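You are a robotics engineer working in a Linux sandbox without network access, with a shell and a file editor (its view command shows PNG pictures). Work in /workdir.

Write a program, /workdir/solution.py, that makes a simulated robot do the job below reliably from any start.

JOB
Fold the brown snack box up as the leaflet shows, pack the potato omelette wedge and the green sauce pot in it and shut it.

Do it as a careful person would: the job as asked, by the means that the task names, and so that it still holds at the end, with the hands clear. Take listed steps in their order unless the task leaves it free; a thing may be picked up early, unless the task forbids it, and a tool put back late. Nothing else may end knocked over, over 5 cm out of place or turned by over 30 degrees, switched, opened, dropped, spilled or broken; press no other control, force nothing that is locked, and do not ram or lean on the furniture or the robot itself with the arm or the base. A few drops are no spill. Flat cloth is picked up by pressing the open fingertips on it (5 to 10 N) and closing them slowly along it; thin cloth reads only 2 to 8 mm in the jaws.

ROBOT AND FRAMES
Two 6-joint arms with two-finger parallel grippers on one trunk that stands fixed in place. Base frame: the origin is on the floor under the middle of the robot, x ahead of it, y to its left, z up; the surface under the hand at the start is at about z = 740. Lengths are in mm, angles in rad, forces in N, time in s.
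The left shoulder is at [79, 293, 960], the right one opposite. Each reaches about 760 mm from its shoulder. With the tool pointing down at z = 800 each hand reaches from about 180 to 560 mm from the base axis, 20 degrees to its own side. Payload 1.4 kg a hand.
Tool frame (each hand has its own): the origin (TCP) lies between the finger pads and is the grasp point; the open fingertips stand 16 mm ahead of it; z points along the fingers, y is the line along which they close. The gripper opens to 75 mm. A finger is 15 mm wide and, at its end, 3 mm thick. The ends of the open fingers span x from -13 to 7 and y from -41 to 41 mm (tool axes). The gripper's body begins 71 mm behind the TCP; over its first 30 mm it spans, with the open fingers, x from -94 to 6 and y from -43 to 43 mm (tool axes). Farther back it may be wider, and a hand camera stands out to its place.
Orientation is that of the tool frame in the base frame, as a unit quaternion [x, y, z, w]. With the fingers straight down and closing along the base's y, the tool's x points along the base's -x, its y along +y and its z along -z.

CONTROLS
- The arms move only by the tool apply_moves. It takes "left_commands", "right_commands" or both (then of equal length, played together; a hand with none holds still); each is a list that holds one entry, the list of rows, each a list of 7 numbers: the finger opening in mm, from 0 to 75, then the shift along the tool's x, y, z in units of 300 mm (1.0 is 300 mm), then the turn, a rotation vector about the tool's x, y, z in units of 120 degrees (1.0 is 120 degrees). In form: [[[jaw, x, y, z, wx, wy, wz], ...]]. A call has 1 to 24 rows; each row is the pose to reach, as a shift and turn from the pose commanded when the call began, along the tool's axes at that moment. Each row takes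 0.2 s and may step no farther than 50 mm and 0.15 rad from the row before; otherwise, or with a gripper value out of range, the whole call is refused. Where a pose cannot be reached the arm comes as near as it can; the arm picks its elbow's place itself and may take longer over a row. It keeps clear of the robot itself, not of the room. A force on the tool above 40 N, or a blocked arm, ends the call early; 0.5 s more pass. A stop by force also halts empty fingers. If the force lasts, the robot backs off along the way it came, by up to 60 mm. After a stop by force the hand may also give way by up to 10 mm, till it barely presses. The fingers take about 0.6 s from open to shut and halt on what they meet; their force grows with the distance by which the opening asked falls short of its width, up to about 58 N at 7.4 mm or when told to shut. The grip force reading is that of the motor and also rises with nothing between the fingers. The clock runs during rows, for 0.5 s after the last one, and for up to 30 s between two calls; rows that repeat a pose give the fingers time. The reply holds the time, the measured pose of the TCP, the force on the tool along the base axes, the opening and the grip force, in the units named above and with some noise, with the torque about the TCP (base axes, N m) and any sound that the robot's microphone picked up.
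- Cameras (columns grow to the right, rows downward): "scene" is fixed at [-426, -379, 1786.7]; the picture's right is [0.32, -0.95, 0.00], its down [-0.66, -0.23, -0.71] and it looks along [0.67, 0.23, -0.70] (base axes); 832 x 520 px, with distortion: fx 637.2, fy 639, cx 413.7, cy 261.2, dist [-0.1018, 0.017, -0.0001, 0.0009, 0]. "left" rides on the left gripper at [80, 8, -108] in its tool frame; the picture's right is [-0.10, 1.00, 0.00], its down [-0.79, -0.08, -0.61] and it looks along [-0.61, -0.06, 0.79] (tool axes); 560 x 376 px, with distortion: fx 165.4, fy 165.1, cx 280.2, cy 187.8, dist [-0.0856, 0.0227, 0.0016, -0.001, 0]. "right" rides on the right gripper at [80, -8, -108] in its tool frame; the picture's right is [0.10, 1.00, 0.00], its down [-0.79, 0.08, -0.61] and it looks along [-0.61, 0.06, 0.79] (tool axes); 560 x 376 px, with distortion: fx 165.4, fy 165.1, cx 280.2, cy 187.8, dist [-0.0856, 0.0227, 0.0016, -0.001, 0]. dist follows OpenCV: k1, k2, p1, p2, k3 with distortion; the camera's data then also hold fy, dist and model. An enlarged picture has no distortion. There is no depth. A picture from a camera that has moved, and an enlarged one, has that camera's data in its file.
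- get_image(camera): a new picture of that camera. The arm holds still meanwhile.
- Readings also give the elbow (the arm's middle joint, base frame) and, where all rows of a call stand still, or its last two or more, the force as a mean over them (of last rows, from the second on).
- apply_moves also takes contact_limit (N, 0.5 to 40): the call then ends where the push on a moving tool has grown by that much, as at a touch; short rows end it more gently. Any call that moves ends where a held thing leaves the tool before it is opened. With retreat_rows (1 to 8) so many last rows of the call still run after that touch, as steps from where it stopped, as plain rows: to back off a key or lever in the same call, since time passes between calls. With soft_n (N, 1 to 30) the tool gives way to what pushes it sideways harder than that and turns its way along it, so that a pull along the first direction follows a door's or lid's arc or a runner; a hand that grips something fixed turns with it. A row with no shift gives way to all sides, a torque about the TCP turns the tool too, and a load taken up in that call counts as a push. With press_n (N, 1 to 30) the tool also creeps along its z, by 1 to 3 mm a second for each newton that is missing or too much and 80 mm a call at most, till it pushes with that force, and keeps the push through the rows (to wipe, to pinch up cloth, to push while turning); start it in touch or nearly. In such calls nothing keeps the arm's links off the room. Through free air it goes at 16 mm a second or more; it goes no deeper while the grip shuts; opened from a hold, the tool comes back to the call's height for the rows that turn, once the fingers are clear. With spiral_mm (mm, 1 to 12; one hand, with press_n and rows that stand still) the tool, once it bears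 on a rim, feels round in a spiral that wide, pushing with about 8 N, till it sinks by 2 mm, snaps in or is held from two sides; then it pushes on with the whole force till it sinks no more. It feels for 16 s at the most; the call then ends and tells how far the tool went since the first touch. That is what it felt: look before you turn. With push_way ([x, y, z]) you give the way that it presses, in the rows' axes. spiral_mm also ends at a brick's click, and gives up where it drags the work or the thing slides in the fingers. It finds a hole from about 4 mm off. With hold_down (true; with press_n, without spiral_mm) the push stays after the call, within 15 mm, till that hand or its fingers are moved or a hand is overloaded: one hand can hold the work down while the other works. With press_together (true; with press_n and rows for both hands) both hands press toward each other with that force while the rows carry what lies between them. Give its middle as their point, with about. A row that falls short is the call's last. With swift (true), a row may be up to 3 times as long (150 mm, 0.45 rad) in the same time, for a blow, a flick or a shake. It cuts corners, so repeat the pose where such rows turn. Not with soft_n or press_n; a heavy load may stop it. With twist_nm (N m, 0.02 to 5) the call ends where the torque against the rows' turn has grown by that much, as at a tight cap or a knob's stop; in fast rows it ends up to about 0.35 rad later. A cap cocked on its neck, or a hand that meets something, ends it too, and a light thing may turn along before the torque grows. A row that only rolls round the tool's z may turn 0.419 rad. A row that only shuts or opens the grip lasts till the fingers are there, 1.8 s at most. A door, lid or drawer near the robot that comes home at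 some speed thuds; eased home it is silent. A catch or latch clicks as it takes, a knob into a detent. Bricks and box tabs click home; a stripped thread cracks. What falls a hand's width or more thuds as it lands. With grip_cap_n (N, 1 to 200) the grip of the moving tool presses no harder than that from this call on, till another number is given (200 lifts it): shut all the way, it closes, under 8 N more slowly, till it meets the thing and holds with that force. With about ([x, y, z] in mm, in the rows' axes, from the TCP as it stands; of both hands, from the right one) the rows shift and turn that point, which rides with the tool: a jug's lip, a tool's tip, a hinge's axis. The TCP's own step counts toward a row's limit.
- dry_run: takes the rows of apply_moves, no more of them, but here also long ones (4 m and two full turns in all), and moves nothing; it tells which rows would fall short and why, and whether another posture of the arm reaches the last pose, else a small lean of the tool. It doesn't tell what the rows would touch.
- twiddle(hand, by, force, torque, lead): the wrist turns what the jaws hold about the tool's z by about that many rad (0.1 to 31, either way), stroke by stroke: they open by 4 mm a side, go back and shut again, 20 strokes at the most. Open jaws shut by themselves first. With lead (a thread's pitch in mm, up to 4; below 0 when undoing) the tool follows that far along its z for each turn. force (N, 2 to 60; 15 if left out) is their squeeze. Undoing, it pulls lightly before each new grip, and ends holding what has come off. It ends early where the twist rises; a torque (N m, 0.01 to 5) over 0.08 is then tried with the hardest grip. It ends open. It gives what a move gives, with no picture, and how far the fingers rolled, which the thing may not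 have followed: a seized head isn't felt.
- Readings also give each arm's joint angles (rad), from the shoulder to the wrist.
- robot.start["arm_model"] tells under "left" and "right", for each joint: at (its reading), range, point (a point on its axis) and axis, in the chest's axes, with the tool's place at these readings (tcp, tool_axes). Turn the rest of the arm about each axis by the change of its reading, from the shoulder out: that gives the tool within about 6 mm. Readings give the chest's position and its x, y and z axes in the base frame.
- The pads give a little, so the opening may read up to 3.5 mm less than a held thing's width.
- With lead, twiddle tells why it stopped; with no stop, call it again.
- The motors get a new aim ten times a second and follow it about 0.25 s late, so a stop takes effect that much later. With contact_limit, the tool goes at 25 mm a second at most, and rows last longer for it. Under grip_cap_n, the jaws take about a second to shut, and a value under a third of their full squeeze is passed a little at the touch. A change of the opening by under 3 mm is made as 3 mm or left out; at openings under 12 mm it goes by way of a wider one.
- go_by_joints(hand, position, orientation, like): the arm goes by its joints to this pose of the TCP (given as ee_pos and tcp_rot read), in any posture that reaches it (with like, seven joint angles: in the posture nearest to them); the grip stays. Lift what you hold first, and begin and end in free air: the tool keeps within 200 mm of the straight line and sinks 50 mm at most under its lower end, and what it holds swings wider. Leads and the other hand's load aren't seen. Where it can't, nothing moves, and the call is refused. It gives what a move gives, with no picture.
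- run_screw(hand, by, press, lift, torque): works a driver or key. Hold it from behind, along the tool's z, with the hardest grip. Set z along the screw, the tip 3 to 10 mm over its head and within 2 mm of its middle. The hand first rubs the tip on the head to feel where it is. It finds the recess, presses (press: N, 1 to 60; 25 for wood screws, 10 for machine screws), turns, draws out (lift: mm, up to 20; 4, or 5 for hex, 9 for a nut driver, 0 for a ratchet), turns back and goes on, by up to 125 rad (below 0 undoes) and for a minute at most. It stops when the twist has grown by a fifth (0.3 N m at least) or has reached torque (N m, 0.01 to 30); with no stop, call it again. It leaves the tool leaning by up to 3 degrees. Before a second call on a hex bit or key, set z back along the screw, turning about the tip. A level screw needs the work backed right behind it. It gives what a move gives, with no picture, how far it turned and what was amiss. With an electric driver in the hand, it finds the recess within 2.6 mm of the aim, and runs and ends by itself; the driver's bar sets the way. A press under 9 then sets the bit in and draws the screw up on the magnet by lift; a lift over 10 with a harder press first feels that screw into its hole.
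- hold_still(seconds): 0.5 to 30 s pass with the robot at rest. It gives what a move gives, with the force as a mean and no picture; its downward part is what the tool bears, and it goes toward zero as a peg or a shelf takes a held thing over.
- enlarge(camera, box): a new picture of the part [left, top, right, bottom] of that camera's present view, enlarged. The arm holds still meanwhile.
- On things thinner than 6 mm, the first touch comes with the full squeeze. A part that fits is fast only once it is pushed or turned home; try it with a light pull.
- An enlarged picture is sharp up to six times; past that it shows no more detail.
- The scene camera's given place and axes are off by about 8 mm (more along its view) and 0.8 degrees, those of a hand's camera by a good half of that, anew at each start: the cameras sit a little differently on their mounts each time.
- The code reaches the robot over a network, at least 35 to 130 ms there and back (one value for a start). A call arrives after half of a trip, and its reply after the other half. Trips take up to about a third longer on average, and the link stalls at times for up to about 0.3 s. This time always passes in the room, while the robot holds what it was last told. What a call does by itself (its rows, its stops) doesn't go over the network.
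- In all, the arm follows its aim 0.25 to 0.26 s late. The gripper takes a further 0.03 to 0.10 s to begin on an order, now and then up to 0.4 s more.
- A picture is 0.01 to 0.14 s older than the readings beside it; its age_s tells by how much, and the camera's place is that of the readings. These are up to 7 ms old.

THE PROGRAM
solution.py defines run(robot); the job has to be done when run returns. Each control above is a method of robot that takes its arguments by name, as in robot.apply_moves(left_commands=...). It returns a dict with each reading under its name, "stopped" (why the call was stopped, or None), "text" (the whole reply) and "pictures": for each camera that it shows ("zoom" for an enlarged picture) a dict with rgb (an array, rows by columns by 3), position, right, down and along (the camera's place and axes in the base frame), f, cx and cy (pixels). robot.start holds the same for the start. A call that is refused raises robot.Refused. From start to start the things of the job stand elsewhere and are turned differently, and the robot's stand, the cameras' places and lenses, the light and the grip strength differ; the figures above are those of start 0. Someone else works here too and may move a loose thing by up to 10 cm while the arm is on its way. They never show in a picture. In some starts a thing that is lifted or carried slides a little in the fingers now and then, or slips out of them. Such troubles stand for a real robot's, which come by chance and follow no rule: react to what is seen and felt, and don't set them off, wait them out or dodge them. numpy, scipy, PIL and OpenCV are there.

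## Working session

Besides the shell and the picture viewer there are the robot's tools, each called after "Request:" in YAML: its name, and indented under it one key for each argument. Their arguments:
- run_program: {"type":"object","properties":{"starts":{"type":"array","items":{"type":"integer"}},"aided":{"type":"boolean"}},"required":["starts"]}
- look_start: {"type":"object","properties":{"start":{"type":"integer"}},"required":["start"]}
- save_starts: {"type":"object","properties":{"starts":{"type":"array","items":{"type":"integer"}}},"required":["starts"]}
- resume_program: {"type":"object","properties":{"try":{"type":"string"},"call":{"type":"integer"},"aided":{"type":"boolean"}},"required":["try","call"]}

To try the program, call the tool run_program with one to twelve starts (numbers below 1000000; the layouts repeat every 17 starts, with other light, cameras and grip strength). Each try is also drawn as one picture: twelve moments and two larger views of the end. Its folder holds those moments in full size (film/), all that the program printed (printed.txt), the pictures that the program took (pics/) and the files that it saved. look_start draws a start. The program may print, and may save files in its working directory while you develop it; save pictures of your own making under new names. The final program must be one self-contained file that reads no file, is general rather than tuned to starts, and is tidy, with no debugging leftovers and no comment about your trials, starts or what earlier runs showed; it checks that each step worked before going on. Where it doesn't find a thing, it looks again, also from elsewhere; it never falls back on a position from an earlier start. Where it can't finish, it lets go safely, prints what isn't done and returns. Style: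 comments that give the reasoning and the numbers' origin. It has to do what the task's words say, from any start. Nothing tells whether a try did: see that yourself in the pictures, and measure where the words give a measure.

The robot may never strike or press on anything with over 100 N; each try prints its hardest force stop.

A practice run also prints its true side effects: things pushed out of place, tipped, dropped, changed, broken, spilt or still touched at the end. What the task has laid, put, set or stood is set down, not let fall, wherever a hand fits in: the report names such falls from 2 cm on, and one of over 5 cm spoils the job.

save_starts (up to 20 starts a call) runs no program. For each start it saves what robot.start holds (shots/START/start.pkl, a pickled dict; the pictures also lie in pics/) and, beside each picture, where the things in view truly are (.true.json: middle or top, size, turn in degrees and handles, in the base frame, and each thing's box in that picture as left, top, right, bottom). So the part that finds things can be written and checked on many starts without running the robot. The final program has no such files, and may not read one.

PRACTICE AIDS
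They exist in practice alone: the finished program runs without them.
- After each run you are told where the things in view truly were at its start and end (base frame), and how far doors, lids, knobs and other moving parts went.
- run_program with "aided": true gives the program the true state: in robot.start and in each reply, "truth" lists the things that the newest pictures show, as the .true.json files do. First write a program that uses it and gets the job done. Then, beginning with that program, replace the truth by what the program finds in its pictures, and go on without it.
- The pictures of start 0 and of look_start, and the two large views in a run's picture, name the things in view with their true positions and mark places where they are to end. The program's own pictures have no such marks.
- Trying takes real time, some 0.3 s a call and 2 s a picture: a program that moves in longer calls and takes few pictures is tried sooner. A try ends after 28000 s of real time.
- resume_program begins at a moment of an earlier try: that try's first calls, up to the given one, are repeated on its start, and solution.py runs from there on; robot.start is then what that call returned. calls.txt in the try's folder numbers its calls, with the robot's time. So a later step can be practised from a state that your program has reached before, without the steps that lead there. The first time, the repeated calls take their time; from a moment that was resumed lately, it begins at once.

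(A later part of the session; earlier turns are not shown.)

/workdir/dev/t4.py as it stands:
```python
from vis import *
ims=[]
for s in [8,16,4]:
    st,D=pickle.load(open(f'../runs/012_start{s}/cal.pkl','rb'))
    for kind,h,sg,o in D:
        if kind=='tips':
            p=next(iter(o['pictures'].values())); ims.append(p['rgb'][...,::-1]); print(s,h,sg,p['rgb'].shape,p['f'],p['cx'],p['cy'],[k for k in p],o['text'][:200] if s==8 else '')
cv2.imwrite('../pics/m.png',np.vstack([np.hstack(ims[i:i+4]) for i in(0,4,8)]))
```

```bash
cd /workdir/src; cat g_job.py
```

```text
# ------------------------------------------------------------------ the job

# Card springs back by some 60 degrees, so each fold goes far past square and is held there for a while:
# the place along the crease, the angle, the seconds, and where the other hand may pin the blank.
BESIDE_WALLS = [(x, y) for x in (0, -25, 25) for y in (95, -100, -150)]
FOLDS = {
    'wall+': (-15, 159, 7, BESIDE_WALLS),
    'wall-': (15, 159, 7, BESIDE_WALLS),
    'flap': (0, 171, 10, [(x, y) for x in (0, -25, 25) for y in (-100, -140, -165)]),
}
RANGES = {'wall+': (0, 110), 'wall-': (0, 110), 'front': (0, 100), 'inner': (0, 130), 'back': (0, 94),
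          'lid': (-40, 96), 'ear+': (-40, 104), 'ear-': (-40, 104), 'flap': (0, 108)}
LID_RANGES = {'back': (40, 94), 'lid': (-44, 70), 'flap': (66, 108)}
ALWAYS = slice(None)


class Job(Hands):
    """The leaflet's steps."""

    def __init__(self, robot):
        super().__init__(robot)
        self.tries = collections.Counter()
        self.missed, self.extra_tilt = [], collections.Counter()  # the pinches that have slipped, and what they taught
        self.walls = ['wall+', 'wall-']
        self.prepared = self.set_back = False

    def prepare(self):
        # Straight up first, the arm that stands farther inward last, so that neither sweeps over the table.
        for arm in sorted(self.arms, key=lambda arm: -arm.side * arm.aim[1, 3]):
            self.travel(arm, self.raised(arm, arm.q[0]), 75)
            self.go_home(arm)
        self.survey()
        self.find_blank(self.overview)
        agree, sought = np.sum([self.fit(view, (22, 14, 8, 4, 3)) for view in self.overview], 0)
        if agree < .6 * sought:
            self.box = None
            raise Setback('the flat box is not to be seen')
        self.find_surroundings()
        for arm in self.arms:
            self.calibrate(arm)
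        self.find_surroundings()
        self.choose_first_wall()
        self.prepared = True

    def choose_first_wall(self):
        """Begin with the side wall that needs the least shifting of the blank; once up, it is the handle."""
        self.walls.sort(key=lambda wall: -self.placement(self.lifting(wall), content=True)[1])

    def find_surroundings(self):
        self.find_leaflet(self.overview)
        self.find_table_edge(self.overview)
        for name in WIDTH:
            self.find_thing(name, self.overview, (520, 100), 340)

    def folding(self, name, angles):
        """The demand of fold."""
        along, peak, _, spots = FOLDS[name]
        states = [angles] + [{**angles, name: k} for k in (90, peak)]
        return [(folds(name, angles, along, peak), (holds(spots, states), ALWAYS))]

    def lifting(self, name):
        """The demands of lift and of the fold that follows."""
        later = [self.folding(name, {**self.angles, name: 12})] if name in FOLDS else []
        return [(pinches(name, self.angles, self.missed),)], *later

    def lift(self, name):
        """Nothing gets under a flat panel. So pinch it between its edge and the card behind its crease, and tip it."""
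        plan = self.arrange(*self.lifting(name))
        arm, (path,), (out, hinge) = plan.arm, plan.paths, crease_frame(name)[0].T[:2, :3]
        top = math.degrees(distance(path[1], path[3])[1])
        posture = arm.name, name, plan.tag[2]
        T = about(path[1][:3, 3], hinge * rad(self.extra_tilt[posture])) @ path[1]
        self.press(arm, [path[0], T], 75, 17)
        self.unsure = {name: (0, 28)}
        arm.jaw = 44
        self.move(arm, [(T, 44, -17 * UP)], hold=4, grip_cap_n=7)
        width = arm.opening
        T = shift(T, out * (out @ (self.tips_in_box(arm) - T[:3, 3])))
        pivot, rest = T[:3, 3] - out * width / 2, [4, 4, 4, 5, 6, 8, 10, *np.arange(top, 11, -3)[::-1], *[top] * 10]
        for tips, squeeze in ((range(1, 5), 7), (rest, 12)):
            self.move(arm, [(about(pivot, -hinge * rad(k)) @ T, 44, -20 * UP) for k in tips], grip_cap_n=squeeze)
        held, T = arm.opening > 48, arm.aim
        arm.jaw = min(arm.opening + 7, 75)
        self.go(arm, [(T, arm.jaw, -8 * UP), (T, arm.jaw, -3 * UP), T, shift(T, 6 * UP), shift(T, 50 * UP)],
                hold=0, grip_cap_n=200)
        if not held:
            # The tilt shares the push between the fingers: too little and the outer one rides over the edge,
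            # too much and the inner one slides across the crease.
            self.extra_tilt[posture] += .7 * (width > 69) - .7 * (width < 57)
            self.missed.append(plan.tag)
        self.expect(**{name: 12})
        self.inspect(self.unsure, 1)

    def sweep(self, arm, path, way, pushes):
        """Lead the shut fingertips in from outside and along a way of (pose, way out of the panel)."""
        first, out = way[0]
        self.approach(arm, path[0], 0)
        self.move(arm, [shift(first, 12 * out + 6 * UP), shift(first, 12 * out), first], step=10, hold=0)
        # A crease resists most at the end; more push than it takes would make the fingertips run ahead.
        pushes = pushes[0] + (pushes[1] - pushes[0]) * np.linspace(0, 1, len(way)) ** 2
        self.move(arm, [(T, 0, -push * out) for (T, out), push in zip(way, pushes)])

    def fold(self, name):
        along, peak, seconds, _ = FOLDS[name]
        plan = self.arrange(self.folding(name, self.angles))
        arm, mate, (path, hold) = plan.arm, self.other(plan.arm), plan.paths
        self.go_home(arm)
        self.press(mate, hold, 50, 16)
        stages = [self.angles[name], *np.arange(peak, self.angles[name] + 3, -7)[::-1]]
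        way = [fold_pose(name, {**self.angles, name: k}, along, path[0][:3, :3]) for k in stages]
        ear = name.replace('wall', 'ear')
        self.unsure = {name: RANGES[name]} | ({} if name == 'flap' else {ear: (-60, 20)})
        self.sweep(arm, path, way, (1, 4))
        self.wait(min(30, seconds * self.tries['fold', name]))
        self.move(arm, [T for (T, _), k in zip(way, stages) if k > 65][::-2], hold=0)
        self.expect(**{**dict.fromkeys(self.unsure, -20), name: 95})
        self.withdraw(arm)
        self.let_up(mate)
        self.inspect(self.unsure)

    def fold_ear(self, name, peak=150):
        """The other hand holds the side wall just short of upright: beyond that the ear would catch on the floor."""
        wall, side = name.replace('ear', 'wall'), 1 if name == 'ear+' else -1
        upright = {**self.angles, wall: 88}
        plan = self.arrange([(ear_pushes(name, upright, peak), (wall_grips(wall, upright), ALWAYS))])
        arm, mate, (path, (over, grip)) = plan.arm, self.other(plan.arm), plan.paths
        slant = side * cosd(self.angles[wall]) * X_WAY
        self.go_home(arm)
        self.approach(mate, shift(over, 50 * slant), 40)
        self.move(mate, [shift(grip, 20 * UP + 30 * slant), shift(grip, 4 * UP)], hold=0)
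        self.move(mate, [(shift(grip, 4 * UP), 10), (grip, 3), (grip, 0, -4 * UP), (grip, 0, -10 * UP)], hold=3)
        self.expect(**{wall: 88})
        stages = [self.angles[name], *np.arange(peak, self.angles[name] + 3, -10)[::-1]]
        way = [ear_pose(name, {**upright, name: k}, path[0][:3, :3])[::2] for k in stages]
        self.unsure = {wall: (70, 110), name: RANGES[name]}
        self.sweep(arm, path, way, (1.5, 1.5))
        self.wait(min(30, 8 * self.tries['fold_ear', name]))
        self.move(arm, [T for (T, _), k in zip(way, stages) if k > 60][::-2], hold=0)
        self.expect(**{name: 90})
        self.withdraw(arm)
        self.go_home(arm)
        self.expect(**{wall: 90})
        self.let_go(mate)
        self.inspect(self.unsure)

    def fold_front(self):
        """Front wall up and inner wall over in one stroke; then a press on the ridge sets the tabs in their slots."""
        pins = holds([(x, y) for x in (0, -25, 25) for y in (-25, -45)], [self.angles] * 2)
        plan = self.arrange([(front_strokes(self.angles, -35 * side), (pins, slice(1, None)),
                              (ridge_presses(self.angles, 64 * side), slice(-1, None))) for side in (1, -1)])
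        arm, mate, (path, hold, ridge) = plan.arm, self.other(plan.arm), plan.paths
        self.go_home(arm)
        self.press(mate, hold, 50, 18)
        entry, way = front_path(self.angles, *plan.tag)
        self.approach(arm, entry[0], way[0][1])
        self.unsure = {'front': (0, 100), 'inner': (0, 130)}
        self.move(arm, [*entry[1:], way[0][0]], step=10, hold=0)
        for part in (way[:10], way[10:20], way[20:]):
            self.move(arm, [(T, jaw, -out) for T, jaw, out, _ in part], step=12, twist=.07, hold=0)
        self.heard = ''
        self.move(arm, [(path[-1], 12)])
        self.move(arm, [(path[-1], 0)], hold=6, grip_cap_n=25)
        if not 2.5 < arm.opening < 12:
            raise Setback('the front wall is not between the fingers')
        self.expect(front=90, top=54, inner=126, **{'ear+': 90, 'ear-': 90})
        self.let_up(mate)
        for offset in (0, 1.5, -1.5, 3):
            if self.heard.count('click') < 2:
                self.press_ridge(mate, arm, shift(ridge, offset * Y_WAY))
        self.go_home(mate)
        # Unless the tabs hold it, the front wall springs back to about 52 degrees.
        clicked = 'click' in self.heard
        self.expect(**{'top': 88, 'inner': 92} if clicked else {'front': 52, 'top': 34, 'inner': 76})
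        self.let_go(arm, 40 if clicked else 75)
        self.inspect({'front': (20, 100)} if clicked else self.unsure)
        self.latched = bool(self.angles['front'] > 80 and clicked)
        if self.latched:
            self.expect(**dict.fromkeys(('wall+', 'wall-', 'front'), 90))

    def press_ridge(self, arm, holder, path):
        """The tabs snap in at about 24 N, provided that the other hand's grip lets the inner wall slide."""
        self.approach(arm, path[0], 0)
        T, across = path[1], path[1, 1, 3]
        self.move(arm, [shift(T, 8 * UP), shift(T, 3 * UP), T])
        self.go(holder, [(holder.aim, 0)], hold=4, grip_cap_n=4)
        # Should the fingertips slip off and strike the box's floor, the grip still holds and the press can be repeated.
        with contextlib.suppress(Setback):
            for force in range(4, 37, 4):
                self.move(arm, [(T, 0, -force * UP)], hold=3)
                # The ridge gives way inward; the readings follow that, and the arm's bending, by 1 mm for every 8 N.
                _, y, z = self.tips_in_box(arm)
                lag = across - 1 - force / 8 - y
                if self.heard.count('click') >= 2 or z < 46 or lag > 4:
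                    break
                T = shift(T, np.clip(.6 * lag, -2, 2) * Y_WAY)
            self.move(arm, [(T, 0, -force / 2 * UP), T], hold=0)
        self.go(holder, [(holder.aim, 0)], hold=4, grip_cap_n=25)
        self.go(arm, [shift(arm.aim, 45 * UP)])

    def raise_lid(self):
        """The creases of back wall and lid stay where they are put, so this goes on from wherever they are."""
        steps, states = [], [self.angles]
        for below, back, lid, strokes, step in ((8, 14, 6, flap_lifts, self.lift_lid),
                                                (56, 58, 10, lid_raises, self.push_lid),
                                                (999, *OPEN.values(), lid_grips, self.stand_back_wall)):
            if slope(self.angles) < below:
                steps.append((step, strokes, strokes(states[-1])))
                states.append({**self.angles, 'back': back, 'lid': lid})
        plan = self.arrange([(wall_handles('front', *states), *((strokes, slice(2, 3)) for *_, strokes in steps))],
                            *self.shutting(states[-1]))
        holder, arm = plan.arm, self.other(plan.arm)
        self.go_home(arm)
        self.grip_wall(holder, plan.paths[0])
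        self.go(holder, [(holder.aim, 0, -6 * UP)])
        for step, strokes, _ in steps:
            step(arm, self.choose(arm, strokes(self.angles)))
        self.let_go(holder)
        self.inspect(self.unsure)

    def lift_lid(self, arm, path):
        self.approach(arm, path[0], 36)
        self.unsure = {**LID_RANGES, 'back': (0, 30), 'lid': (-10, 30)}
        self.move(arm, [path[1], (path[1], 0)], hold=6, grip_cap_n=15)
        self.move(arm, path[2:], step=15, hold=5)
        self.move(arm, [path[3], (path[3], 30), path[3], path[3] @ pose(-50 * UP)], hold=2, grip_cap_n=200)
        self.expect(back=14, lid=6)
        self.inspect(self.unsure, 2, arm)
        if slope(self.angles) < 8:
            raise Setback('the lid has not come off the table')

    def push_lid(self, arm, path):
        self.approach(arm, shift(path[0], 60 * UP), 0)
        self.unsure = {**LID_RANGES, 'back': (0, 80), 'lid': (-10, 80)}
        self.move(arm, [path[0], shift(path[1], -25 * Y_WAY), *path[1:]], step=10, hold=3)
        self.move(arm, [shift(path[-1], [0, -50, 10])], step=15)
        self.expect(back=58, lid=10)
        self.inspect(self.unsure, 2, arm)
        if slope(self.angles) < 56:
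            raise Setback('the lid has not come up')

    def stand_back_wall(self, arm, path):
        """The two creases take 3 to 7 N at the back wall's top; what is left of the push sets it on its stop."""
        holder = self.other(arm)
        self.approach(arm, path[0], 30)
        self.unsure = LID_RANGES
        self.move(arm, [path[1], (path[1], 0)], step=10, hold=5, grip_cap_n=30)
        way = [(T, 0, push * (Y_WAY - .45 * UP))
               for T, push in zip([*path[1:-1], *[path[-2]] * 4], (2, 3, 3, 4, 4, 5, 6, 7.5, 9))]
        back = [(holder.aim, 0, -self.box[:3, 1] * push[1] - 6 * UP) for *_, push in way]
        self.go_together({arm: self.in_base(way), holder: back}, step=4, twist=.04, hold=6)
        self.go_together({arm: [arm.aim] * 3, holder: [(holder.aim, 0, -6 * UP)] * 3}, hold=0)
        self.expect(**OPEN)
        self.move(arm, [(path[-2], 30), *path[-2:]], step=12, grip_cap_n=200)

    def flap_edge(self):
        return apply(panel_frames(self.angles)['flap'], [0, -294.6, 0])

    def pack(self, name):
        """The pot goes into one half and the wedge into the other, clear of the strip that the flap will take."""
        if name not in self.things:
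            self.seek(name)
        if self.in_box(name):
            return self.packed.add(name)
        places = np.array([pose([x, y, CARD], turn(z=yaw)) for x in (-41, -34, -27, 27, 34, 41) for y in (-15, -3, 9)
                           for yaw in range(0, 360, 30 if name == 'pot' else 15) if name == 'wedge' or abs(x) > 30])
        outline = apply(places, FOOTPRINT[name])
        room = np.minimum(72 - abs(outline[..., 0]), np.minimum(38 - outline[..., 1], outline[..., 1] + 52)).min(1)
        for other in self.packed:
            room = np.minimum(room, footprint_distance(other, inv(self.box) @ self.things[other], outline).min(1) - 8)
        if not self.carry(name, places[room > 0], -.5 * np.minimum(room[room > 0], 8)):
            return self.park(name, [self.box])
        if self.look_inside(name) and self.in_box(name):
            self.packed.add(name)

    def in_box(self, name):
        return np.less(abs(apply(inv(self.box), self.things[name][:3, 3])[:2]), (70, 50)).all()

    def look_inside(self, name):
        """Find a thing that has been put into the box; from a second place if glare hides it from the first."""
        spot = apply(inv(self.box), self.things[name][:3, 3])
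        for eye in np.array([[spot[0] / 2, 50, 230], [-spot[0], 10, 250]]):
            # In the picture the fingertips stand 33 degrees off the tool's axis; the thing must be well short of that.
            R = ANY[ANY @ [-sind(12), 0, cosd(12)] @ unit(spot - eye) > cosd(15)]
            T = np.concatenate([pose(eye + [x, 0, z] - R @ CAMERA[:3, 3], R) for x in (0, -25, 25) for z in (0, 40)])
            plan = self.best_plan(self.box, [(Strokes([T], 0, [self.angles]),)], effort=1)
            self.go_home(self.other(plan.arm))
            self.travel(plan.arm, self.box @ plan.paths[0][0], 0)
            views = [self.snap(plan.arm)]
            self.follow(views)
            if self.find_thing(name, views, self.box[:3, 3], 100, CARD) > FOUND:
                return True
        return False

    def shutting(self, angles):
        """The demands of lower_lid and tuck_flap."""
        lowered = {**angles, 'back': 91, 'lid': 33}
        return ([(front_stops(angles, lowered), (corner_leads(angles), slice(1, 2)))],
                [(corner_pinches({**lowered, 'lid': 28}),)])

    def lower_lid(self):
        """The creases take 0.1 N m. Until the lid slopes enough to be pushed downward, that would slide the box."""
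        plan = self.arrange(*self.shutting(self.angles))
        stopper, arm, (stop, path) = plan.arm, self.other(plan.arm), plan.paths
        self.go_home(arm)
        self.approach(stopper, stop[0], 0)
        self.move(stopper, [shift(stop[1], 15 * Y_WAY), stop[1]], step=10)
        self.approach(arm, path[0], 29)
        self.unsure = LID_RANGES
        # Bearing toward the back wall's middle turns neither crease and keeps the box from tipping forward.
        way = [(T, 29, 2.5 * unit([0, -62, 31] - T[:3, 3] * [0, 1, 1]) + .7 * Y_WAY) for T in path[1:-1]]
        self.move(arm, [path[1], way[0]], step=8, hold=2)
        self.move(arm, way, step=8, twist=.05, hold=3)
        self.expect(back=91, lid=30)
        self.move(arm, path[-2:], step=15)
        self.move(stopper, [shift(stop[1], [0, 40, 20])], step=15)
        self.inspect(self.unsure)

    def tuck_flap(self):
        """Left to itself the flap would land on the front wall, so one hand keeps it bent in on the way down."""
        plan = self.arrange([(corner_pinches(self.angles),)])
        arm, (T, jaws, states) = plan.arm, corner_path(self.angles, *plan.tag)
        self.approach(arm, T[0], jaws[0])
        self.unsure, self.pressed_home = {'back': (83, 91), 'lid': (10, 95)}, False
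        self.move(arm, [T[1], (T[2], jaws[2])], step=8, hold=5, grip_cap_n=200)
        # A push straight down turns the lid without sliding the box.
        self.move(arm, [(step, jaws[2], -1.5 * UP) for step in T[2:-2]], step=5, twist=.05, hold=4)
        self.move(arm, [(T[-2], jaws[-2])], step=5, hold=3)
        self.expect(lid=states[-1]['lid'] - 4)
        self.move(arm, T[-1:])
        self.inspect(self.unsure)

    def press_lid(self):
        """The lid sinks between the side walls. With the flap outside it would stay 10 degrees short of level."""
        plan = self.arrange([(lid_presses(self.angles),)])
        arm, (path,) = plan.arm, plan.paths
        self.approach(arm, path[0], 0)
        self.unsure = {'back': (83, 91), 'lid': (50, 96)}
        self.move(arm, [shift(path[1], 10 * UP)], hold=0)
        self.move(arm, [path[1], *((T, 0, -1.5 * UP) for T in path[2:])], step=5, hold=3)
        # The flap only just fits, so the fingertips draw the lid along until the back wall is square; that takes 1.7 N.
        way = 62 * rad(90 - self.angles['back']) * (abs(90 - self.angles['back']) > 1.5)
        T = shift(path[-1], (self.tips_in_box(arm) - path[-1, :3, 3]) * [1, 1, 0] + way * Y_WAY)
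        for force in (3, 5, 6):
            if self.tips_in_box(arm)[2] > T[2, 3] + 1.5 or way and force < 6:
                self.move(arm, [(T, 0, 1.7 * np.sign(way) * Y_WAY - force * UP)], hold=3)
        self.pressed_home = self.tips_in_box(arm)[2] < T[2, 3] + 6
        self.expect(back=91, lid=89)
        arm.aim = arm.tips()
        self.let_up(arm)
        self.inspect(self.unsure)

    def lift_or_fold(self, name):
        """At 7 degrees a panel's edge is 7 mm up, enough for a fingertip; if one has missed it, ask for more."""
        return self.lift if self.angles[name] < (10 if self.tries['fold', name] else 7) else self.fold, name

    def next_step(self):
        """What the leaflet and the job call for, given what was last seen: a method and its arguments."""
        angles = self.angles
        if not self.prepared:
            return self.prepare,
        if not self.latched:
            for wall in self.walls:
                if angles[wall] < 90 - 2 * self.tries['fold', wall] and angles[wall.replace('wall', 'ear')] < 45:
                    return self.lift_or_fold(wall)
                # The inner wall's edge is eased off the table early: later the ears leave the hand no room to tip.
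                if angles['front'] + angles['top'] + angles['inner'] < (7 if angles['ear+'] < 45 else 4):
                    return self.lift, 'inner'
            for ear in ('ear+', 'ear-'):
                if angles[ear] < 72:
                    return self.fold_ear, ear
            return self.fold_front,
        if len(self.packed) < len(WIDTH):
            if angles['flap'] < 85 and slope(angles) < 8:
                return self.lift_or_fold('flap')
            tries = self.tries['raise_lid',]
            if angles['back'] < 88 - 2 * tries or self.flap_edge()[1] > 4 * tries - 56:
                return self.raise_lid,
        for name in WIDTH:
            if name not in self.packed:
                return self.pack, name
        # The lid counts as shut only if the fingertips have felt it level and the pictures show it so.
        level = 178.5 - min(self.tries['press_lid',], 4) if self.pressed_home else np.inf
        for step, reached in ((self.lower_lid, 108), (self.tuck_flap, 157), (self.press_lid, level)):
            if slope(angles) < reached:
                return step,

    def hands_off(self):
        """Get both hands clear without dropping anything."""
        if self.load:
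            self.put_back()
        for arm in self.arms:
            if self.box is not None and arm.aim[2, 3] < TABLE + 190:
                # A front wall that has not latched spreads, and would wedge itself between half-open fingers.
                self.let_go(arm, min(75, arm.opening + (75 if 'front' in self.unsure and arm.opening > 2.5 else 16)))
        for arm in self.arms:
            self.go_home(arm)

    def recover(self):
        """After a setback, look at everything afresh."""
        self.hands_off()
        if self.prepared:
            self.survey()
            agree, sought = self.measure(self.overview, self.unsure) if self.unsure else self.follow(self.overview)
            if agree < .7 * sought:
                self.find_box_anew()
            for name in set(WIDTH) - self.packed:
                self.find_thing(name, self.overview, (520, 100), 340)
            if self.unsure:
                self.inspect(self.unsure)
            self.latched = bool(self.latched and self.angles['front'] > 78)
        self.set_back = False

    def find_box_anew(self):
        """Search the whole table for the box, and try all the creases that are free to move."""
        ranges = {name: span for name, span in RANGES.items() if not self.latched or name in LID_RANGES}
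        before, fits = (self.state(), self.spread), []
        found, _ = match(self.overview, by_colour(like_card), box_pattern(self.angles), (400, -80), 320, 8,
                         range(0, 360, 5))
        for box in self.box, found:
            self.set_state(before[0])
            self.box, self.spread = box, before[1].copy()
            self.doubt(BOX_PART, [15, 15, 5])
            self.follow(self.overview)
            fits.append((*self.measure(self.overview, ranges), self.state(), self.spread))
        agree, sought, x, spread = max(fits, key=lambda fit: fit[0])
        x, self.spread = (x, spread) if agree > .5 * sought else before
        self.set_state(x)
        if agree <= .5 * sought:
            self.tries['recover',] += 6
            raise Setback('the box is not to be made out')

    def work(self):
        for step, *arguments in iter(lambda: (self.recover,) if self.set_back else self.next_step(), None):
            key = step.__name__, *arguments
            self.tries[key] += 1
            if self.tries[key] > (20 if self.set_back else 12 if step == self.lift else 7):
                return
            self.variety = 0 if step == self.lift else max(self.tries[key] - 2, 0)  # lift keeps its own account
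            try:
                step(*arguments)
            except Setback as why:
                print(f"{' '.join(key)}: {why}")
                self.set_back = True

    def not_done(self):
        shut = self.latched and self.next_step() is None
        missing = [] if self.latched and self.angles['back'] > 80 else ['the box is not folded up']
        missing += [f'the {name} is not packed' for name in WIDTH if name not in self.packed]
        return missing + ([] if shut else ['the lid is not shut'])


def run(robot):
    job = Job(robot)
    job.work()
    for _ in range(3):
        with contextlib.suppress(Setback):
            job.hands_off()
            break
    print('Not done: ' + ', '.join(job.not_done()) if job.not_done() else 'Done.')
```

```bash
cd /workdir/src; cat c_room.py; cat t4.py
```

```text
# ------------------------------------------------------------------ keeping clear

def fine_hand():
    """The gripper as spheres: x, y, z, radius, and the share of the opening that moves each along y."""
    spheres = []
    # A finger tapers: for each depth behind its tip, its thickness, its far side in x and a count.
    for z, thick, side, count in ((-2, 2.4, -6, 3), (-8, 3.2, -11, 3), (-15, 4.2, -18, 3), (-23, 5.6, -25, 4),
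                                  (-32, 7.5, -33, 4), (-43, 11.5, -43, 4), (-56, 17, -58, 4), (-74, 23, -92, 5)):
        spheres += [(x, s * thick / 2, z, thick / 2, s / 2) for s in (1, -1)
                    for x in np.linspace(side + thick / 2, 6 - thick / 2, count)]
    spheres += [(x, y, -97, 14, 0) for x in (-82, -44, -6) for y in (-32, 0, 32)]  # rail
    spheres += [(-44, 0, z, 31, 0) for z in (-125, -155, -190)]  # motor
    spheres += [(x, 0, -138, 7, 0) for x in (5, 25, 45, 65)] + [(90, 0, -136, 26, 0)]  # camera on its stalk
    return np.array(spheres)


FINE = fine_hand()
FINGERS = FINE[:, 4] != 0
COARSE = np.array([(x, s * y, z, r, s / 2) for s in (1, -1)
                   for x, y, z, r in ((0, 1, -4, 7), (-6, 2, -20, 13), (-15, 4, -38, 21), (-26, 8, -58, 30))]
                  + [(x, y, -88, 25, 0) for x in (-72, -16) for y in (-22, 22)]
                  + [(-44, 0, z, 33, 0) for z in (-125, -155, -190)] + [(45, 0, -138, 15, 0), (90, 0, -136, 26, 0)])
ARM_RADII = np.r_[COARSE[:, 3], 36, 36, 48, 38, 55, 52, 44, 38, 40]  # the hand, then the points of Arm.posture


def hand_points(model, T, jaw):
    jaw = np.broadcast_to(jaw, T.shape[:-2])
    return apply(T, model[:, :3] + np.multiply.outer(jaw, model[:, 4])[..., None] * [0, 1, 0])


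def arm_points(arm, T, jaw):
    return np.concatenate([hand_points(COARSE, T, jaw), arm.posture(T)[2]], -2)


def between_arms(X, Y):
    """The room between two arms, given as arm_points, less the 18 mm by which the robot's own check may be off."""
    X, Y, radii = X.astype('f4'), Y.astype('f4'), ARM_RADII.astype('f4')
    squares = (X * X).sum(-1)[..., :, None] + (Y * Y).sum(-1)[..., None, :] - 2 * X @ np.swapaxes(Y, -1, -2)
    return (np.sqrt(np.maximum(squares, 0)) - radii[:, None] - radii).min((-1, -2)) - 18


def solid_distance(excess):
    """Distance from a solid, given how far points lie beyond each of its square faces."""
    return norm(np.maximum(excess, 0)) + np.minimum(excess.max(-1), 0)


def beam_distance(points):
    """The beam that carries the arms reaches out to x = 166, between z = 793 and 859."""
    return solid_distance(abs(points - [0, 0, 826]) - [166, 465, 33])


def footprint_distance(name, place, points):
    corners = apply(place, FOOTPRINT[name])[:, :2]
    outward = unit((np.roll(corners, -1, 0) - corners)[:, ::-1] * [1, -1])
    return (points[..., :2] @ outward.T - (corners * outward).sum(1)).max(-1)


def box_room(T, jaw, angles, touch=()):
    """The room between hand poses in the box frame and the table or the panels that stand up.

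    The fingers may meet the panels named in touch, and their ends may meet whatever lies flat.
    """
    X, radii = hand_points(FINE, T, jaw), FINE[:, 3]
    room = (X[..., 2] - radii)[..., FINE[:, 2] < -20].min(-1) + 2
    for name, frame in panel_frames(angles).items():
        if frame[2, 2] < .97 or abs(frame[2, 3]) > 30:
            use = ~FINGERS if name in touch else slice(None)
            # A raised lid is a long lever: two degrees of doubt make 6 mm at its flap.
            margin = 7 if name == 'flap' and name not in touch and slope(angles) > 45 else 1
            room = np.minimum(room, (panel_distance(name, frame, X[..., use, :]) - radii[use]).min(-1) - margin)
    return room


def merit(room):
    """Room is welcome up to 15 mm, and a lack of it weighs heavily."""
    return np.minimum(room, 15) + .02 * np.minimum(room, 60) + 4 * np.minimum(room, 0)


def apart_merit(gap):
    return .5 * np.minimum(gap, 25) + 4 * np.minimum(gap, 0)


Plan = collections.namedtuple('Plan', 'merit room arm paths tag')


class Strokes:
    """Alternative paths for one hand in the box frame, given step by step with the creases' angles at each."""

    def __init__(self, steps, jaw, states, touch=(), cost=0, tags=None):
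        T = np.stack(steps, 1)
        jaw, cost = np.broadcast_to(jaw, T.shape[1]), np.broadcast_to(cost, len(T))
        keep, room = np.arange(len(T)), np.full(len(T), 99.0)
        for step, angles in enumerate(states):
            room = np.minimum(room, box_room(T[keep, step], jaw[step], angles, touch))
            good = room >= min(-6, room.max())
            keep, room = keep[good], room[good]
        # Some strokes are tight by their nature; the roomiest of them then counts as having enough.
        room = np.maximum(room, room * 10 / np.clip(room.max(), 1, 10))
        self.T, self.jaw, self.room, self.cost = T[keep], jaw, room, cost[keep]
        self.tags = [None if tags is None else tags[i] for i in keep]


class Planner(Rig):
    """Knows where things stand, and finds ways and strokes that keep clear of them."""

    def __init__(self, robot):
        super().__init__(robot)
        self.box = None
        self.angles = dict.fromkeys(CREASES, 0.0)
        self.things = {}  # name: pose of its underside
        self.leaflet = None  # pose of the middle of its lower edge, y toward its back
        self.edge = None  # the table's near edge: inward normal and offset
        self.variety = 0  # grows while a step keeps failing, so that other strokes get their turn

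    def leaflet_distance(self, points):
        """The leaflet is an A3 sheet that leans at 63 degrees on a prop 193 deep."""
        if self.leaflet is None:
            return np.full(points.shape[:-1], 999.0)
        x, y, z = np.moveaxis(apply(inv(self.leaflet), points), -1, 0)
        profile = np.maximum(np.maximum(.452 * z - .892 * y, .976 * (y - 193) + .217 * z), z - 265)
        return solid_distance(np.stack([profile, abs(x) - 210], -1))

    def inside_edge(self, points):
        return points[..., :2] @ self.edge[0] - self.edge[1]

    def room(self, arm, T, jaw, ignore=()):
        """For each pose, the room left by the robot itself, the leaflet and the loose things."""
        X = arm_points(arm, T, jaw)
        room = (np.minimum(beam_distance(X), self.leaflet_distance(X) - 4) - ARM_RADII).min(-1) - 6
        # The robot refuses to bring fingers, gripper and wrist nearer to its trunk than this.
        P = apply(T, [[0, 0, -16], [-44, 0, -90], [-44, 0, -182]])
        room = np.minimum(room, (P[..., 0] - [206, 246, 240] + np.maximum(P[..., 2] - 950, 0)).min(-1))
        for name, place in self.things.items():
            near = (norm(T[..., :3, 3] - place[:3, 3]) < 220) & (T[..., 2, 3] < TABLE + 80)
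            if name not in ignore and near.any():
                P = hand_points(FINE, T[near], np.broadcast_to(jaw, near.shape)[near])
                beyond = np.stack([footprint_distance(name, place, P), P[..., 2] - place[2, 3] - HEIGHT[name]], -1)
                room[near] = np.minimum(room[near], (solid_distance(beyond) - FINE[:, 3]).min(-1) - 3)
        return room

    def rate(self, arm, strokes, box, ignore=(), count=250):
        """The best choices among strokes for the box at that pose: their indices, room and merit."""
        T = box @ strokes.T
        q, spare, _ = arm.posture(T)
        flips = abs(np.diff(q, axis=1)).max((1, 2), initial=0) > 2.5
        room = np.where(flips, -99, np.minimum(strokes.room, spare.min(1)))
        cost = strokes.cost + np.random.default_rng(self.variety).uniform(0, 4 * self.variety, len(T))
        order = np.argsort(cost - merit(room))[:3 * count]
        T, room = T[order], room[order]
        room = np.minimum(room, self.room(arm, T, strokes.jaw, ignore).min(1))
        # Fingertips that come down to the table's height need the table under them.
        tips = hand_points(COARSE[[0, 4]], T, strokes.jaw)
        room = np.minimum(room, np.where(tips[..., 2] < TABLE + 16, self.inside_edge(tips) - 8, 99).min((1, 2)))
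        score = merit(room) - cost[order]
        best = np.argsort(-score)[:count]
        return order[best], room[best], score[best]

    def plan(self, arm, box, lead, *others, ignore=(), effort=4):
        """Choose from lead for this arm and from each (strokes, steps of lead meanwhile) for the other arm."""
        index, room, score = self.rate(arm, lead, box, ignore, 10 * effort)
        X, chosen, mate = arm_points(arm, box @ lead.T[index], lead.jaw), [], self.other(arm)
        for strokes, meanwhile in others:
            if room.max() < -25:
                return Plan(-999, room.max(), arm, None, None)
            own, own_room, own_score = self.rate(mate, strokes, box, ignore, 120 * effort // strokes.T.shape[1])
            Y = arm_points(mate, box @ strokes.T[own, 1:], strokes.jaw[1:])
            gap = np.array([between_arms(x[meanwhile, None, None], Y).min((0, 2)) for x in X])
            total = own_score + apart_merit(gap)
            pick = total.argmax(1)
            score = score + total.max(1)
            room = np.minimum(room, np.minimum(own_room[pick], gap[np.arange(len(pick)), pick]))
            chosen.append(strokes.T[own[pick]])
        best = score.argmax()
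        paths = [lead.T[index[best]]] + [T[best] for T in chosen]
        return Plan(score[best], room[best], arm, paths, lead.tags[index[best]])

    def choose(self, arm, strokes):
        """The best of the strokes for one arm while the other stays where it is."""
        index, room, score = self.rate(arm, strokes, self.box)
        gap = self.from_other(arm, self.box @ strokes.T[index], strokes.jaw).min(1)
        best = np.argmax(score + apart_merit(gap))
        if min(room[best], gap[best]) < -8:
            raise Setback(f'the {arm.name} hand has no room')
        return strokes.T[index[best]]

    def from_other(self, arm, T, jaw):
        mate = self.other(arm)
        return between_arms(arm_points(arm, T, jaw), arm_points(mate, mate.aim, mate.jaw))

    def free_room(self, arm, T, jaw):
        """For each pose, the room left by everything, with nothing to be touched."""
        room = np.minimum(self.room(arm, T, jaw), self.from_other(arm, T, jaw))
        if self.box is not None:
            room = np.minimum(room, box_room(inv(self.box) @ T, jaw, self.angles))
        return room

    def raised(self, arm, inward=0, lift=-.1, elbow=1.55, wrist=1.45):
        """A pose given by its joints that has the fingertips above the leaflet's top (z = 1005)."""
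        return arm.real(np.array([inward, lift, elbow, wrist, np.pi / 2, 0]), slack=0)[0]

    def go_home(self, arm):
        if distance(arm.aim, self.raised(arm))[0] > 15:
            self.travel(arm, self.raised(arm))

    def way(self, arm, goal, jaw):
        """A way by the joints to the goal, straight if that is clear, else over and around; and its room."""
        def over(T, z, back=0):
            return shift(T, [*(arm.points[0] - T[:3, 3])[:2] * back, max(z - T[2, 3], 0)])

        home, best = self.raised(arm), None
        detours = [[]] + [[over(arm.aim, *v), over(goal, *v)]
                          for v in ((860,), (930,), (900, .18), (980, .18), (1030,))]
        detours += [[home]] + [[over(arm.aim, *v), home, over(goal, *v)] for v in ((900,), (950, .18), (1030,))]
        for detour in detours:
            corners = arm.posture(np.array([arm.aim, *detour, goal]))[0]
            corners = np.clip(bent(corners, .5), arm.low + .03, arm.high - .03)
            path = []
            for q0, q1 in zip(corners, corners[1:]):
                count = math.ceil(abs((q1 - q0) * [1.6, 1.6, 1.2, 1, 1, 1]).max() / .12 + 1e-6)
                path += [arm.real(q0 + (q1 - q0) * (i + 1) / count, slack=0)[0] for i in range(count)]
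            path = np.array(path[:-1] + [goal])
            dip = min(arm.aim[2, 3], goal[2, 3]) - path[:, 2, 3].min()
            room = min(self.free_room(arm, path, max(jaw, arm.jaw)).min(), 25 - dip)
            if best is None or room > best[1] + 3:
                best = path, room
            if room > 12:
                break
        return best

    def travel(self, arm, goal, jaw=None, pace=1):
        jaw = arm.jaw if jaw is None else jaw
        path, room = self.way(arm, goal, jaw)
        if room < min(-6, self.free_room(arm, arm.aim[None], arm.jaw)[0]):
            raise Setback(f'the {arm.name} hand has no clear way')
        if not arm.anchored:
            self.anchor(arm)
        self.go(arm, [(T, jaw) for T in path], step=60 * pace, twist=.2 * pace)

    def withdraw(self, arm, length=80):
        """Leave the box by the straight way that keeps clearest of it."""
        ways = unit([UP, -arm.aim[:3, 2], UP - arm.aim[:3, 2]]
                    + [[cosd(a), sind(a), rise] for a in range(0, 360, 30) for rise in (.3, 1, 2.5)])
        T = pose(arm.aim[:3, 3] + length * ways[:, None] * np.linspace(.15, 1, 6)[:, None], arm.aim[:3, :3])
        room = np.minimum(self.free_room(arm, T, arm.jaw), arm.posture(T)[1])
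        self.go(arm, [T[np.argmax(merit(room).sum(1) + 6 * ways[:, 2]), -1]], hold=0)
from dry import *
for k in sorted(LAY):
    r=Fake(k); G=r.g=Dry(r); G.k=k; G.__dict__.update(pickle.loads(pickle.dumps(LAY[k]))); out=[]
    for name in WIDTH:
        if name not in G.things: continue
        P=G.things[name]; g,eff=grasps(name); o=f'{name[0]}{flat(P).round().astype(int).tolist()}'
        for arm in G.arms:
            T=np.stack([shift(P@g,z*UP) for z in (0,33,67,100)],1); sp=arm.posture(T)[1].min(1); ok=box_room(inv(G.box)@T[:,0],74,G.angles)>-3
            if sp[ok].max()>-20:
                i=np.argmax(np.where(ok,merit(np.minimum(sp,15))-eff,-999)); o+=f' {arm.name[0].upper()}{sp[i]:.0f}@{lean(g[i]):.0f}'
        out.append(o)
    print(k,*out,sep='  | ')
```

```bash
cd /workdir/src; cat b_arm.py; export OMP_NUM_THREADS=1; python t4.py
```

```text
# ------------------------------------------------------------------ the arms

JOINTS = [0, 1, 3, 4, 5, 6]  # the third of the seven readings is a joint that this arm lacks
TIP = pose([0, 0, 16])  # the fingertips from the TCP
CAMERA = pose([80, 0, -124])  # the hand camera from the fingertips
# The joints' servos: stiffness (N m per rad) and the lead that overcomes their friction (rad).
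STIFFNESS = np.array([80, 80, 80, 10, 10, 10])
FRICTION = np.array([5, 11, 11, 7, 4, 5]) / 1000
# What the motor readings miss, as the hand cameras show it: bending (rad per N m), and play that
# is taken up against the last motion and by the arm's weight (rad).
BENDING = np.array([0, .52, .42, 6, 1.1, 0]) / 1000
PLAY = np.array([2.6, .74, .15, .43, 1, 1]) / 1000
SAG = np.array([0, 2.2, 0, 2.8, 3.8, 0]) / 1000
LINK_KG = np.array([1.47, .98, .47, .35, .6])
# The spread of the errors that are new at each start: joint zeros, the camera's mount (shift, turn)
# and the arm's foot (shift, tilt).
ERROR_SPREAD = np.array([.01, .01, .01, .03, .03, .05] + [4] * 3 + [.005] * 3 + [8, 4, 2.5, .004, .004, 1e-4])


def bent(q, least):
    """Keep the elbow off its straight, singular pose at 0.24 rad; shoulder and wrist make up for that."""
    return q + np.maximum(least - q[..., 2:3], 0) * [0, -.5, 1, -.5, 0, 0]


class Arm:
    """Kinematics of one arm, its estimated errors, and what it was last told."""

    def __init__(self, name, start):
        model, chest = start['arm_model'][name], np.array([0, 0, 960])
        self.name, self.side = name, 1 if name == 'left' else -1
        self.q0 = np.array(model['at'])[JOINTS]
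        self.points = np.array(model['point'])[JOINTS] + chest
        self.axes = unit(np.array(model['axis'])[JOINTS])
        self.low, self.high = np.array(model['range'])[JOINTS].T
        self.tips0 = pose(model['tcp'] + chest, nearest_rotation(model['tool_axes'])) @ TIP
        self.errors = np.zeros(len(ERROR_SPREAD))
        self.view = self.card = None  # its camera's last picture, and the card's colour in that camera
        self.way = np.zeros(6)  # which way each joint last turned, -1 to 1
        self.read(start)
        self.jaw = self.opening
        self.restart()

    def read(self, reply):
        x, y, z, w = unit(reply[self.name + '_tcp_rot'])
        vector = unit([x, y, z]) * 2 * math.atan2(norm([x, y, z]), w)
        self.reading = pose(reply[self.name + '_ee_pos'], rot(vector)) @ TIP
        self.q = np.array(reply[self.name + '_joint angles'])[JOINTS]
        self.opening, self.squeeze = reply[self.name + '_opening'], reply[self.name + '_gripper_force']

    def restart(self):
        """Go on from where the arm is."""
        self.command, self.q_aim, self.aim = self.reading, self.q.copy(), self.tips()
        self.push, self.anchored = np.zeros(3), False

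    def nominal(self, q):
        """The fingertips' pose and the joints' points and axes, as the robot reckons them."""
        R, t, points, axes_now = np.eye(3), np.zeros(3), np.empty((6, 3)), np.empty((6, 3))
        for i in range(6):
            points[i], axes_now[i] = R @ self.points[i] + t, R @ self.axes[i]
            R = R @ rot(self.axes[i] * (q[i] - self.q0[i]))
            t = points[i] - R @ self.points[i]
        return pose(t, R) @ self.tips0, points, axes_now

    def slack(self, q, way):
        """How far the links have turned beyond the motors."""
        T, P, A = self.nominal(q)
        centres = np.array([*(P[1:4] + P[2:5]) / 2, P[5], apply(T, [-35, 0, -106])])
        load = np.zeros(6)
        for i in range(1, 6):
            lever = LINK_KG[i - 1:] @ (centres[i - 1:] - P[i])
            load[i] = .00981 * (lever[0] * A[i, 1] - lever[1] * A[i, 0])
        return BENDING * load + SAG * np.tanh(load / .15) - PLAY * way

    def foot(self, errors):
        # The stand gives under the arm: on average 2 mm down and 0.015 rad of tilt.
        return pose(errors[12:15] - 2 * UP) @ about(self.points[0], errors[15:] + [0, -.015, 0])

    def real(self, q, errors=None, slack=None):
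        """As nominal, but where things truly are."""
        errors = self.errors if errors is None else errors
        T, P, A = self.nominal(q + errors[:6] + (self.slack(q, self.way) if slack is None else slack))
        T[:3, 3] -= 1.65 * (unit(P[2] - P[1]) + unit(P[3] - P[2]))  # both long links are that much short
        foot = self.foot(errors)
        return foot @ T, apply(foot, P), A @ foot[:3, :3].T

    def tips(self):
        """Where the fingertips are now."""
        return self.real(self.q)[0] @ inv(self.nominal(self.q)[0]) @ self.reading

    def joints_near(self, T, q):
        """Damped Newton steps from q to the joints for the true pose T; and the miss (1 rad as 200 mm)."""
        for _ in range(20):
            now, P, A = self.real(q)
            miss = np.r_[T[:3, 3] - now[:3, 3], 200 * rot_vector(T[:3, :3] @ now[:3, :3].T)]
            if norm(miss) < .05:
                break
            J = np.c_[np.cross(A, now[:3, 3] - P), 200 * A].T
            step = np.linalg.solve(J.T @ J + 25 * np.eye(6), J.T @ miss)
            q = np.clip(bent(q + step * min(1, .5 / (abs(step).max() + 1e-9)), .36), self.low, self.high)
        return q, norm(miss)

    def command_for(self, q, push):
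        """The pose to ask for so that the soft joints come to q and the fingertips push as given."""
        T, P, A = self.nominal(q)
        torque = np.cross(A, T[:3, 3] - P) @ push / 1000
        return self.nominal(q + self.way * FRICTION + torque / STIFFNESS)[0]

    def posture(self, T):
        """In closed form, for any array of poses: the joints, the reach to spare (mm), and points on the links.

        The lengths are those of the robot's arm model: upper arm, forearm and the wrist's offsets.
        """
        foot, shoulder, upper, fore = self.foot(self.errors), np.array([*self.points[0][:2], 960]), 262.3, 250.6
        T = inv(foot) @ T
        x, z = T[..., :3, 0], T[..., :3, 2]
        wrist = T[..., :3, 3] - 44 * x - 182.3 * z
        out = unit((wrist - shoulder) * [1, 1, 0])
        pitch = np.arctan2((z * out).sum(-1), z[..., 2]) % (2 * np.pi)
        swing = np.arcsin(np.clip((z * np.cross(UP, out)).sum(-1), -1, 1))
        link = np.cos(pitch)[..., None] * out - np.sin(pitch)[..., None] * UP
        roll = np.arctan2((x * np.cross(z, link)).sum(-1), (x * link).sum(-1))
        far = ((wrist - shoulder) * out).sum(-1) - 20 - 74 * np.sin(pitch)
        high = wrist[..., 2] - shoulder[2] - 74 * np.cos(pitch)
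        span = np.hypot(far, high)
        bend = np.arccos(np.clip((span ** 2 - upper ** 2 - fore ** 2) / (2 * upper * fore), -1, 1))
        lift = np.arctan2(far, high) - np.arctan2(fore * np.sin(bend), upper + fore * np.cos(bend))
        q = np.stack([-self.side * np.arctan2(out[..., 1], out[..., 0]), lift, bend + .24, pitch - lift - bend - .24,
                      np.pi / 2 + self.side * swing, -self.side * roll], -1) - self.errors[:6]
        spare = np.minimum(upper + fore - 6 - span, (np.minimum(q - self.low, self.high - q).min(-1) - .05) * 200)
        root = shoulder + 20 * out
        elbow = root + upper * (out * np.sin(lift)[..., None] + UP * np.cos(lift)[..., None])
        end = root + out * far[..., None] + UP * high[..., None]
        links = [wrist - 40 * link, wrist - 70 * link, end, (end + wrist) / 2 - 25 * link]
        links += [elbow + (end - elbow) * t for t in (0, .2, .4, .6, .8)]
        return q, spare, apply(foot, np.stack(links, -2))


class Rig:
    """Moves the arms along true poses."""

    def __init__(self, robot):
        self.robot, self.heard = robot, ''
        self.load = None  # while a thing is in the air: the arm, and the pose in which it took it
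        self.arms = [Arm(name, robot.start) for name in HANDS]

    def other(self, arm):
        return self.arms[arm is self.arms[0]]

    def take(self, reply):
        self.heard += ' '.join(line for line in reply['text'].split('\n') if 'heard' in line)
        for arm in self.arms:
            arm.read(reply)

    def wait(self, seconds):
        self.take(self.robot.hold_still(seconds=seconds))

    def anchor(self, arm):
        """Rows count from the commanded pose, which is not reported; go_by_joints sets it to a known one."""
        T = arm.command @ inv(TIP)
        vector = rot_vector(T[:3, :3])
        quaternion = [*(unit(vector) * math.sin(norm(vector) / 2)).tolist(), math.cos(norm(vector) / 2)]
        try:
            self.take(self.robot.go_by_joints(hand=arm.name, position=T[:3, 3].tolist(), orientation=quaternion,
                                              like=np.insert(arm.q, 2, 0).tolist()))
        except self.robot.Refused:
            return
        arm.anchored = True

    def go(self, arm, path, **options):
        self.go_together({arm: path}, **options)

    def go_together(self, paths, step=20, twist=.1, hold=1, **options):
        """Follow paths of equal length. A waypoint is a pose, or (pose, jaw) or (pose, jaw, push).

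        A row takes 0.2 s, so step (mm) and twist (rad) set the speed; hold repeats the last row.
        """
        rows, before = {arm: [] for arm in paths}, {arm: (arm.aim, arm.q_aim, arm.push) for arm in paths}
        for waypoints in zip(*paths.values()):
            waypoints = [w if isinstance(w, tuple) else (w,) for w in waypoints]
            longest = np.max([distance(arm.aim, w[0]) for arm, w in zip(paths, waypoints)], 0)
            count = max(1, math.ceil((longest / [step, twist]).max() - .01))
            for arm, w in zip(paths, waypoints):
                jaw = w[1] if len(w) > 1 else arm.jaw
                push = w[2] if len(w) > 2 else np.zeros(3)
                for part in np.arange(1, count + 1) / count:
                    q, miss = arm.joints_near(between(arm.aim, w[0], part), arm.q_aim)
                    if miss > 25:
                        for own, state in before.items():
                            own.aim, own.q_aim, own.push = state
                        raise Setback(f'the {arm.name} hand cannot reach its way')
                    arm.way, arm.q_aim = np.clip(arm.way + (q - arm.q_aim) / .002, -1, 1), q
                    command = arm.command_for(q, arm.push + (push - arm.push) * part)
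                    rows[arm].append((command, arm.jaw + (jaw - arm.jaw) * part))
                arm.aim, arm.jaw, arm.push = w[0], jaw, push
        self.play(rows, hold, options)

    def play(self, rows, hold, options):
        """Cut the rows to the robot's limits (50 mm and 0.15 rad a row, 24 rows a call) and send them."""
        short, last = {arm: [] for arm in rows}, {arm: arm.command for arm in rows}
        for row in zip(*rows.values()):
            longest = np.max([distance(last[arm] @ inv(TIP), T @ inv(TIP)) for arm, (T, _) in zip(rows, row)], 0)
            count = max(1, math.ceil((longest / [46, .14]).max()))
            for arm, (T, jaw) in zip(rows, row):
                short[arm] += [(between(last[arm], T, (i + 1) / count), jaw) for i in range(count)]
                last[arm] = T
        for own in short.values():
            own += own[-1:] * hold
        size = math.ceil(len(own) / math.ceil(len(own) / 24))
        for first in range(0, len(own), size):
            stop = self.send({arm: own[first:first + size] for arm, own in short.items()}, options)
            if 'left the tool' in stop and not self.load:
                # That was only card sliding between the fingers. Both arms' commands were reset, so both go on.
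                done = first + int(re.search(r'row (\d+)', stop)[1]) - 1
                rest = {arm: short.get(arm, [(arm.command, arm.jaw)] * len(own))[done:] for arm in self.arms}
                for arm in self.arms:
                    arm.command, arm.anchored = arm.reading, False
                return self.play(rest, 0, options)
            if stop:
                if 'left the tool' in stop and self.load[0].squeeze < .6:
                    self.load = None
                # A stop sets both arms' commands to where they are; a pose out of reach only that of the arm concerned.
                for arm in rows if stop.startswith(('out of reach', 'refused')) else self.arms:
                    arm.restart()
                raise Setback(f'a move fell short ({stop})')

    def send(self, rows, options):
        """One call; gives the reason if it was cut short."""
        commands = {}
        for arm, own in rows.items():
            moves = [(TIP @ inv(arm.command) @ T @ inv(TIP), jaw) for T, jaw in own]
            commands[arm.name + '_commands'] = [[
                np.r_[np.clip(jaw, 0, 75), D[:3, 3] / 300, rot_vector(D[:3, :3]) / rad(120)].tolist()
                for D, jaw in moves]]
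        try:
            reply = self.robot.apply_moves(**commands, **options)
        except self.robot.Refused as why:
            return f'refused: {why}'
        self.take(reply)
        for arm, own in rows.items():
            arm.command = own[-1][0]
        return (reply['stopped'] or '').split(';')[0] or 'out of reach' * ('out of reach' in reply['text'])
0  | p[532, 132, 0] L17@0 R17@50  | w[676, 24, -156] L-6@50 R-2@50
1  | p[440, 64, 0] L60@0 R21@28  | w[560, 44, 42] L35@44 R27@44
2  | p[440, 64, 0] L60@0 R21@28  | w[560, 144, 123] L63@28
3  | p[404, 92, 0] L59@0 R24@15  | w[568, -8, 90] L27@44 R26@44
4  | p[412, 72, 0] L65@0 R17@15  | w[584, -12, -108] L5@50 R20@36
5  | p[636, 192, 0] L26@36  | w[700, -64, -147] R8@50
6  | p[680, -60, 0] R9@50  | w[712, 76, -57]
7  | p[432, 80, 0] L56@0 R27@28  | w[480, 212, 57] L66@0 R-6@50
8  | p[396, 128, 0] L46@0 R23@28  | w[544, 152, -171] L29@15 R19@50
9  | p[496, 132, 0] L20@0 R19@44  | w[596, 4, -132] L-4@50 R18@36
10  | p[468, 136, 0] L25@0 R17@36  | w[648, 100, 42] L9@50
11  | p[352, 32, 0] L46@0 R41@0  | w[572, -108, 84] L-0@50 R35@36
12  | p[344, 100, 0] L23@0 R18@0  | w[600, 32, 180] L29@36 R27@44
13  | p[696, 96, 0] L7@50  | w[524, 88, 15] L20@28 R33@44
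14  | p[388, 168, 0] L29@0 R20@36  | w[568, 116, 57] L23@36 R4@50
15  | p[620, -80, 0] L-2@50 R16@36  | w[496, 204, 96] L35@0 R-6@50
16  | p[636, 100, 0] L27@44  | w[536, 160, -48] L17@15
```

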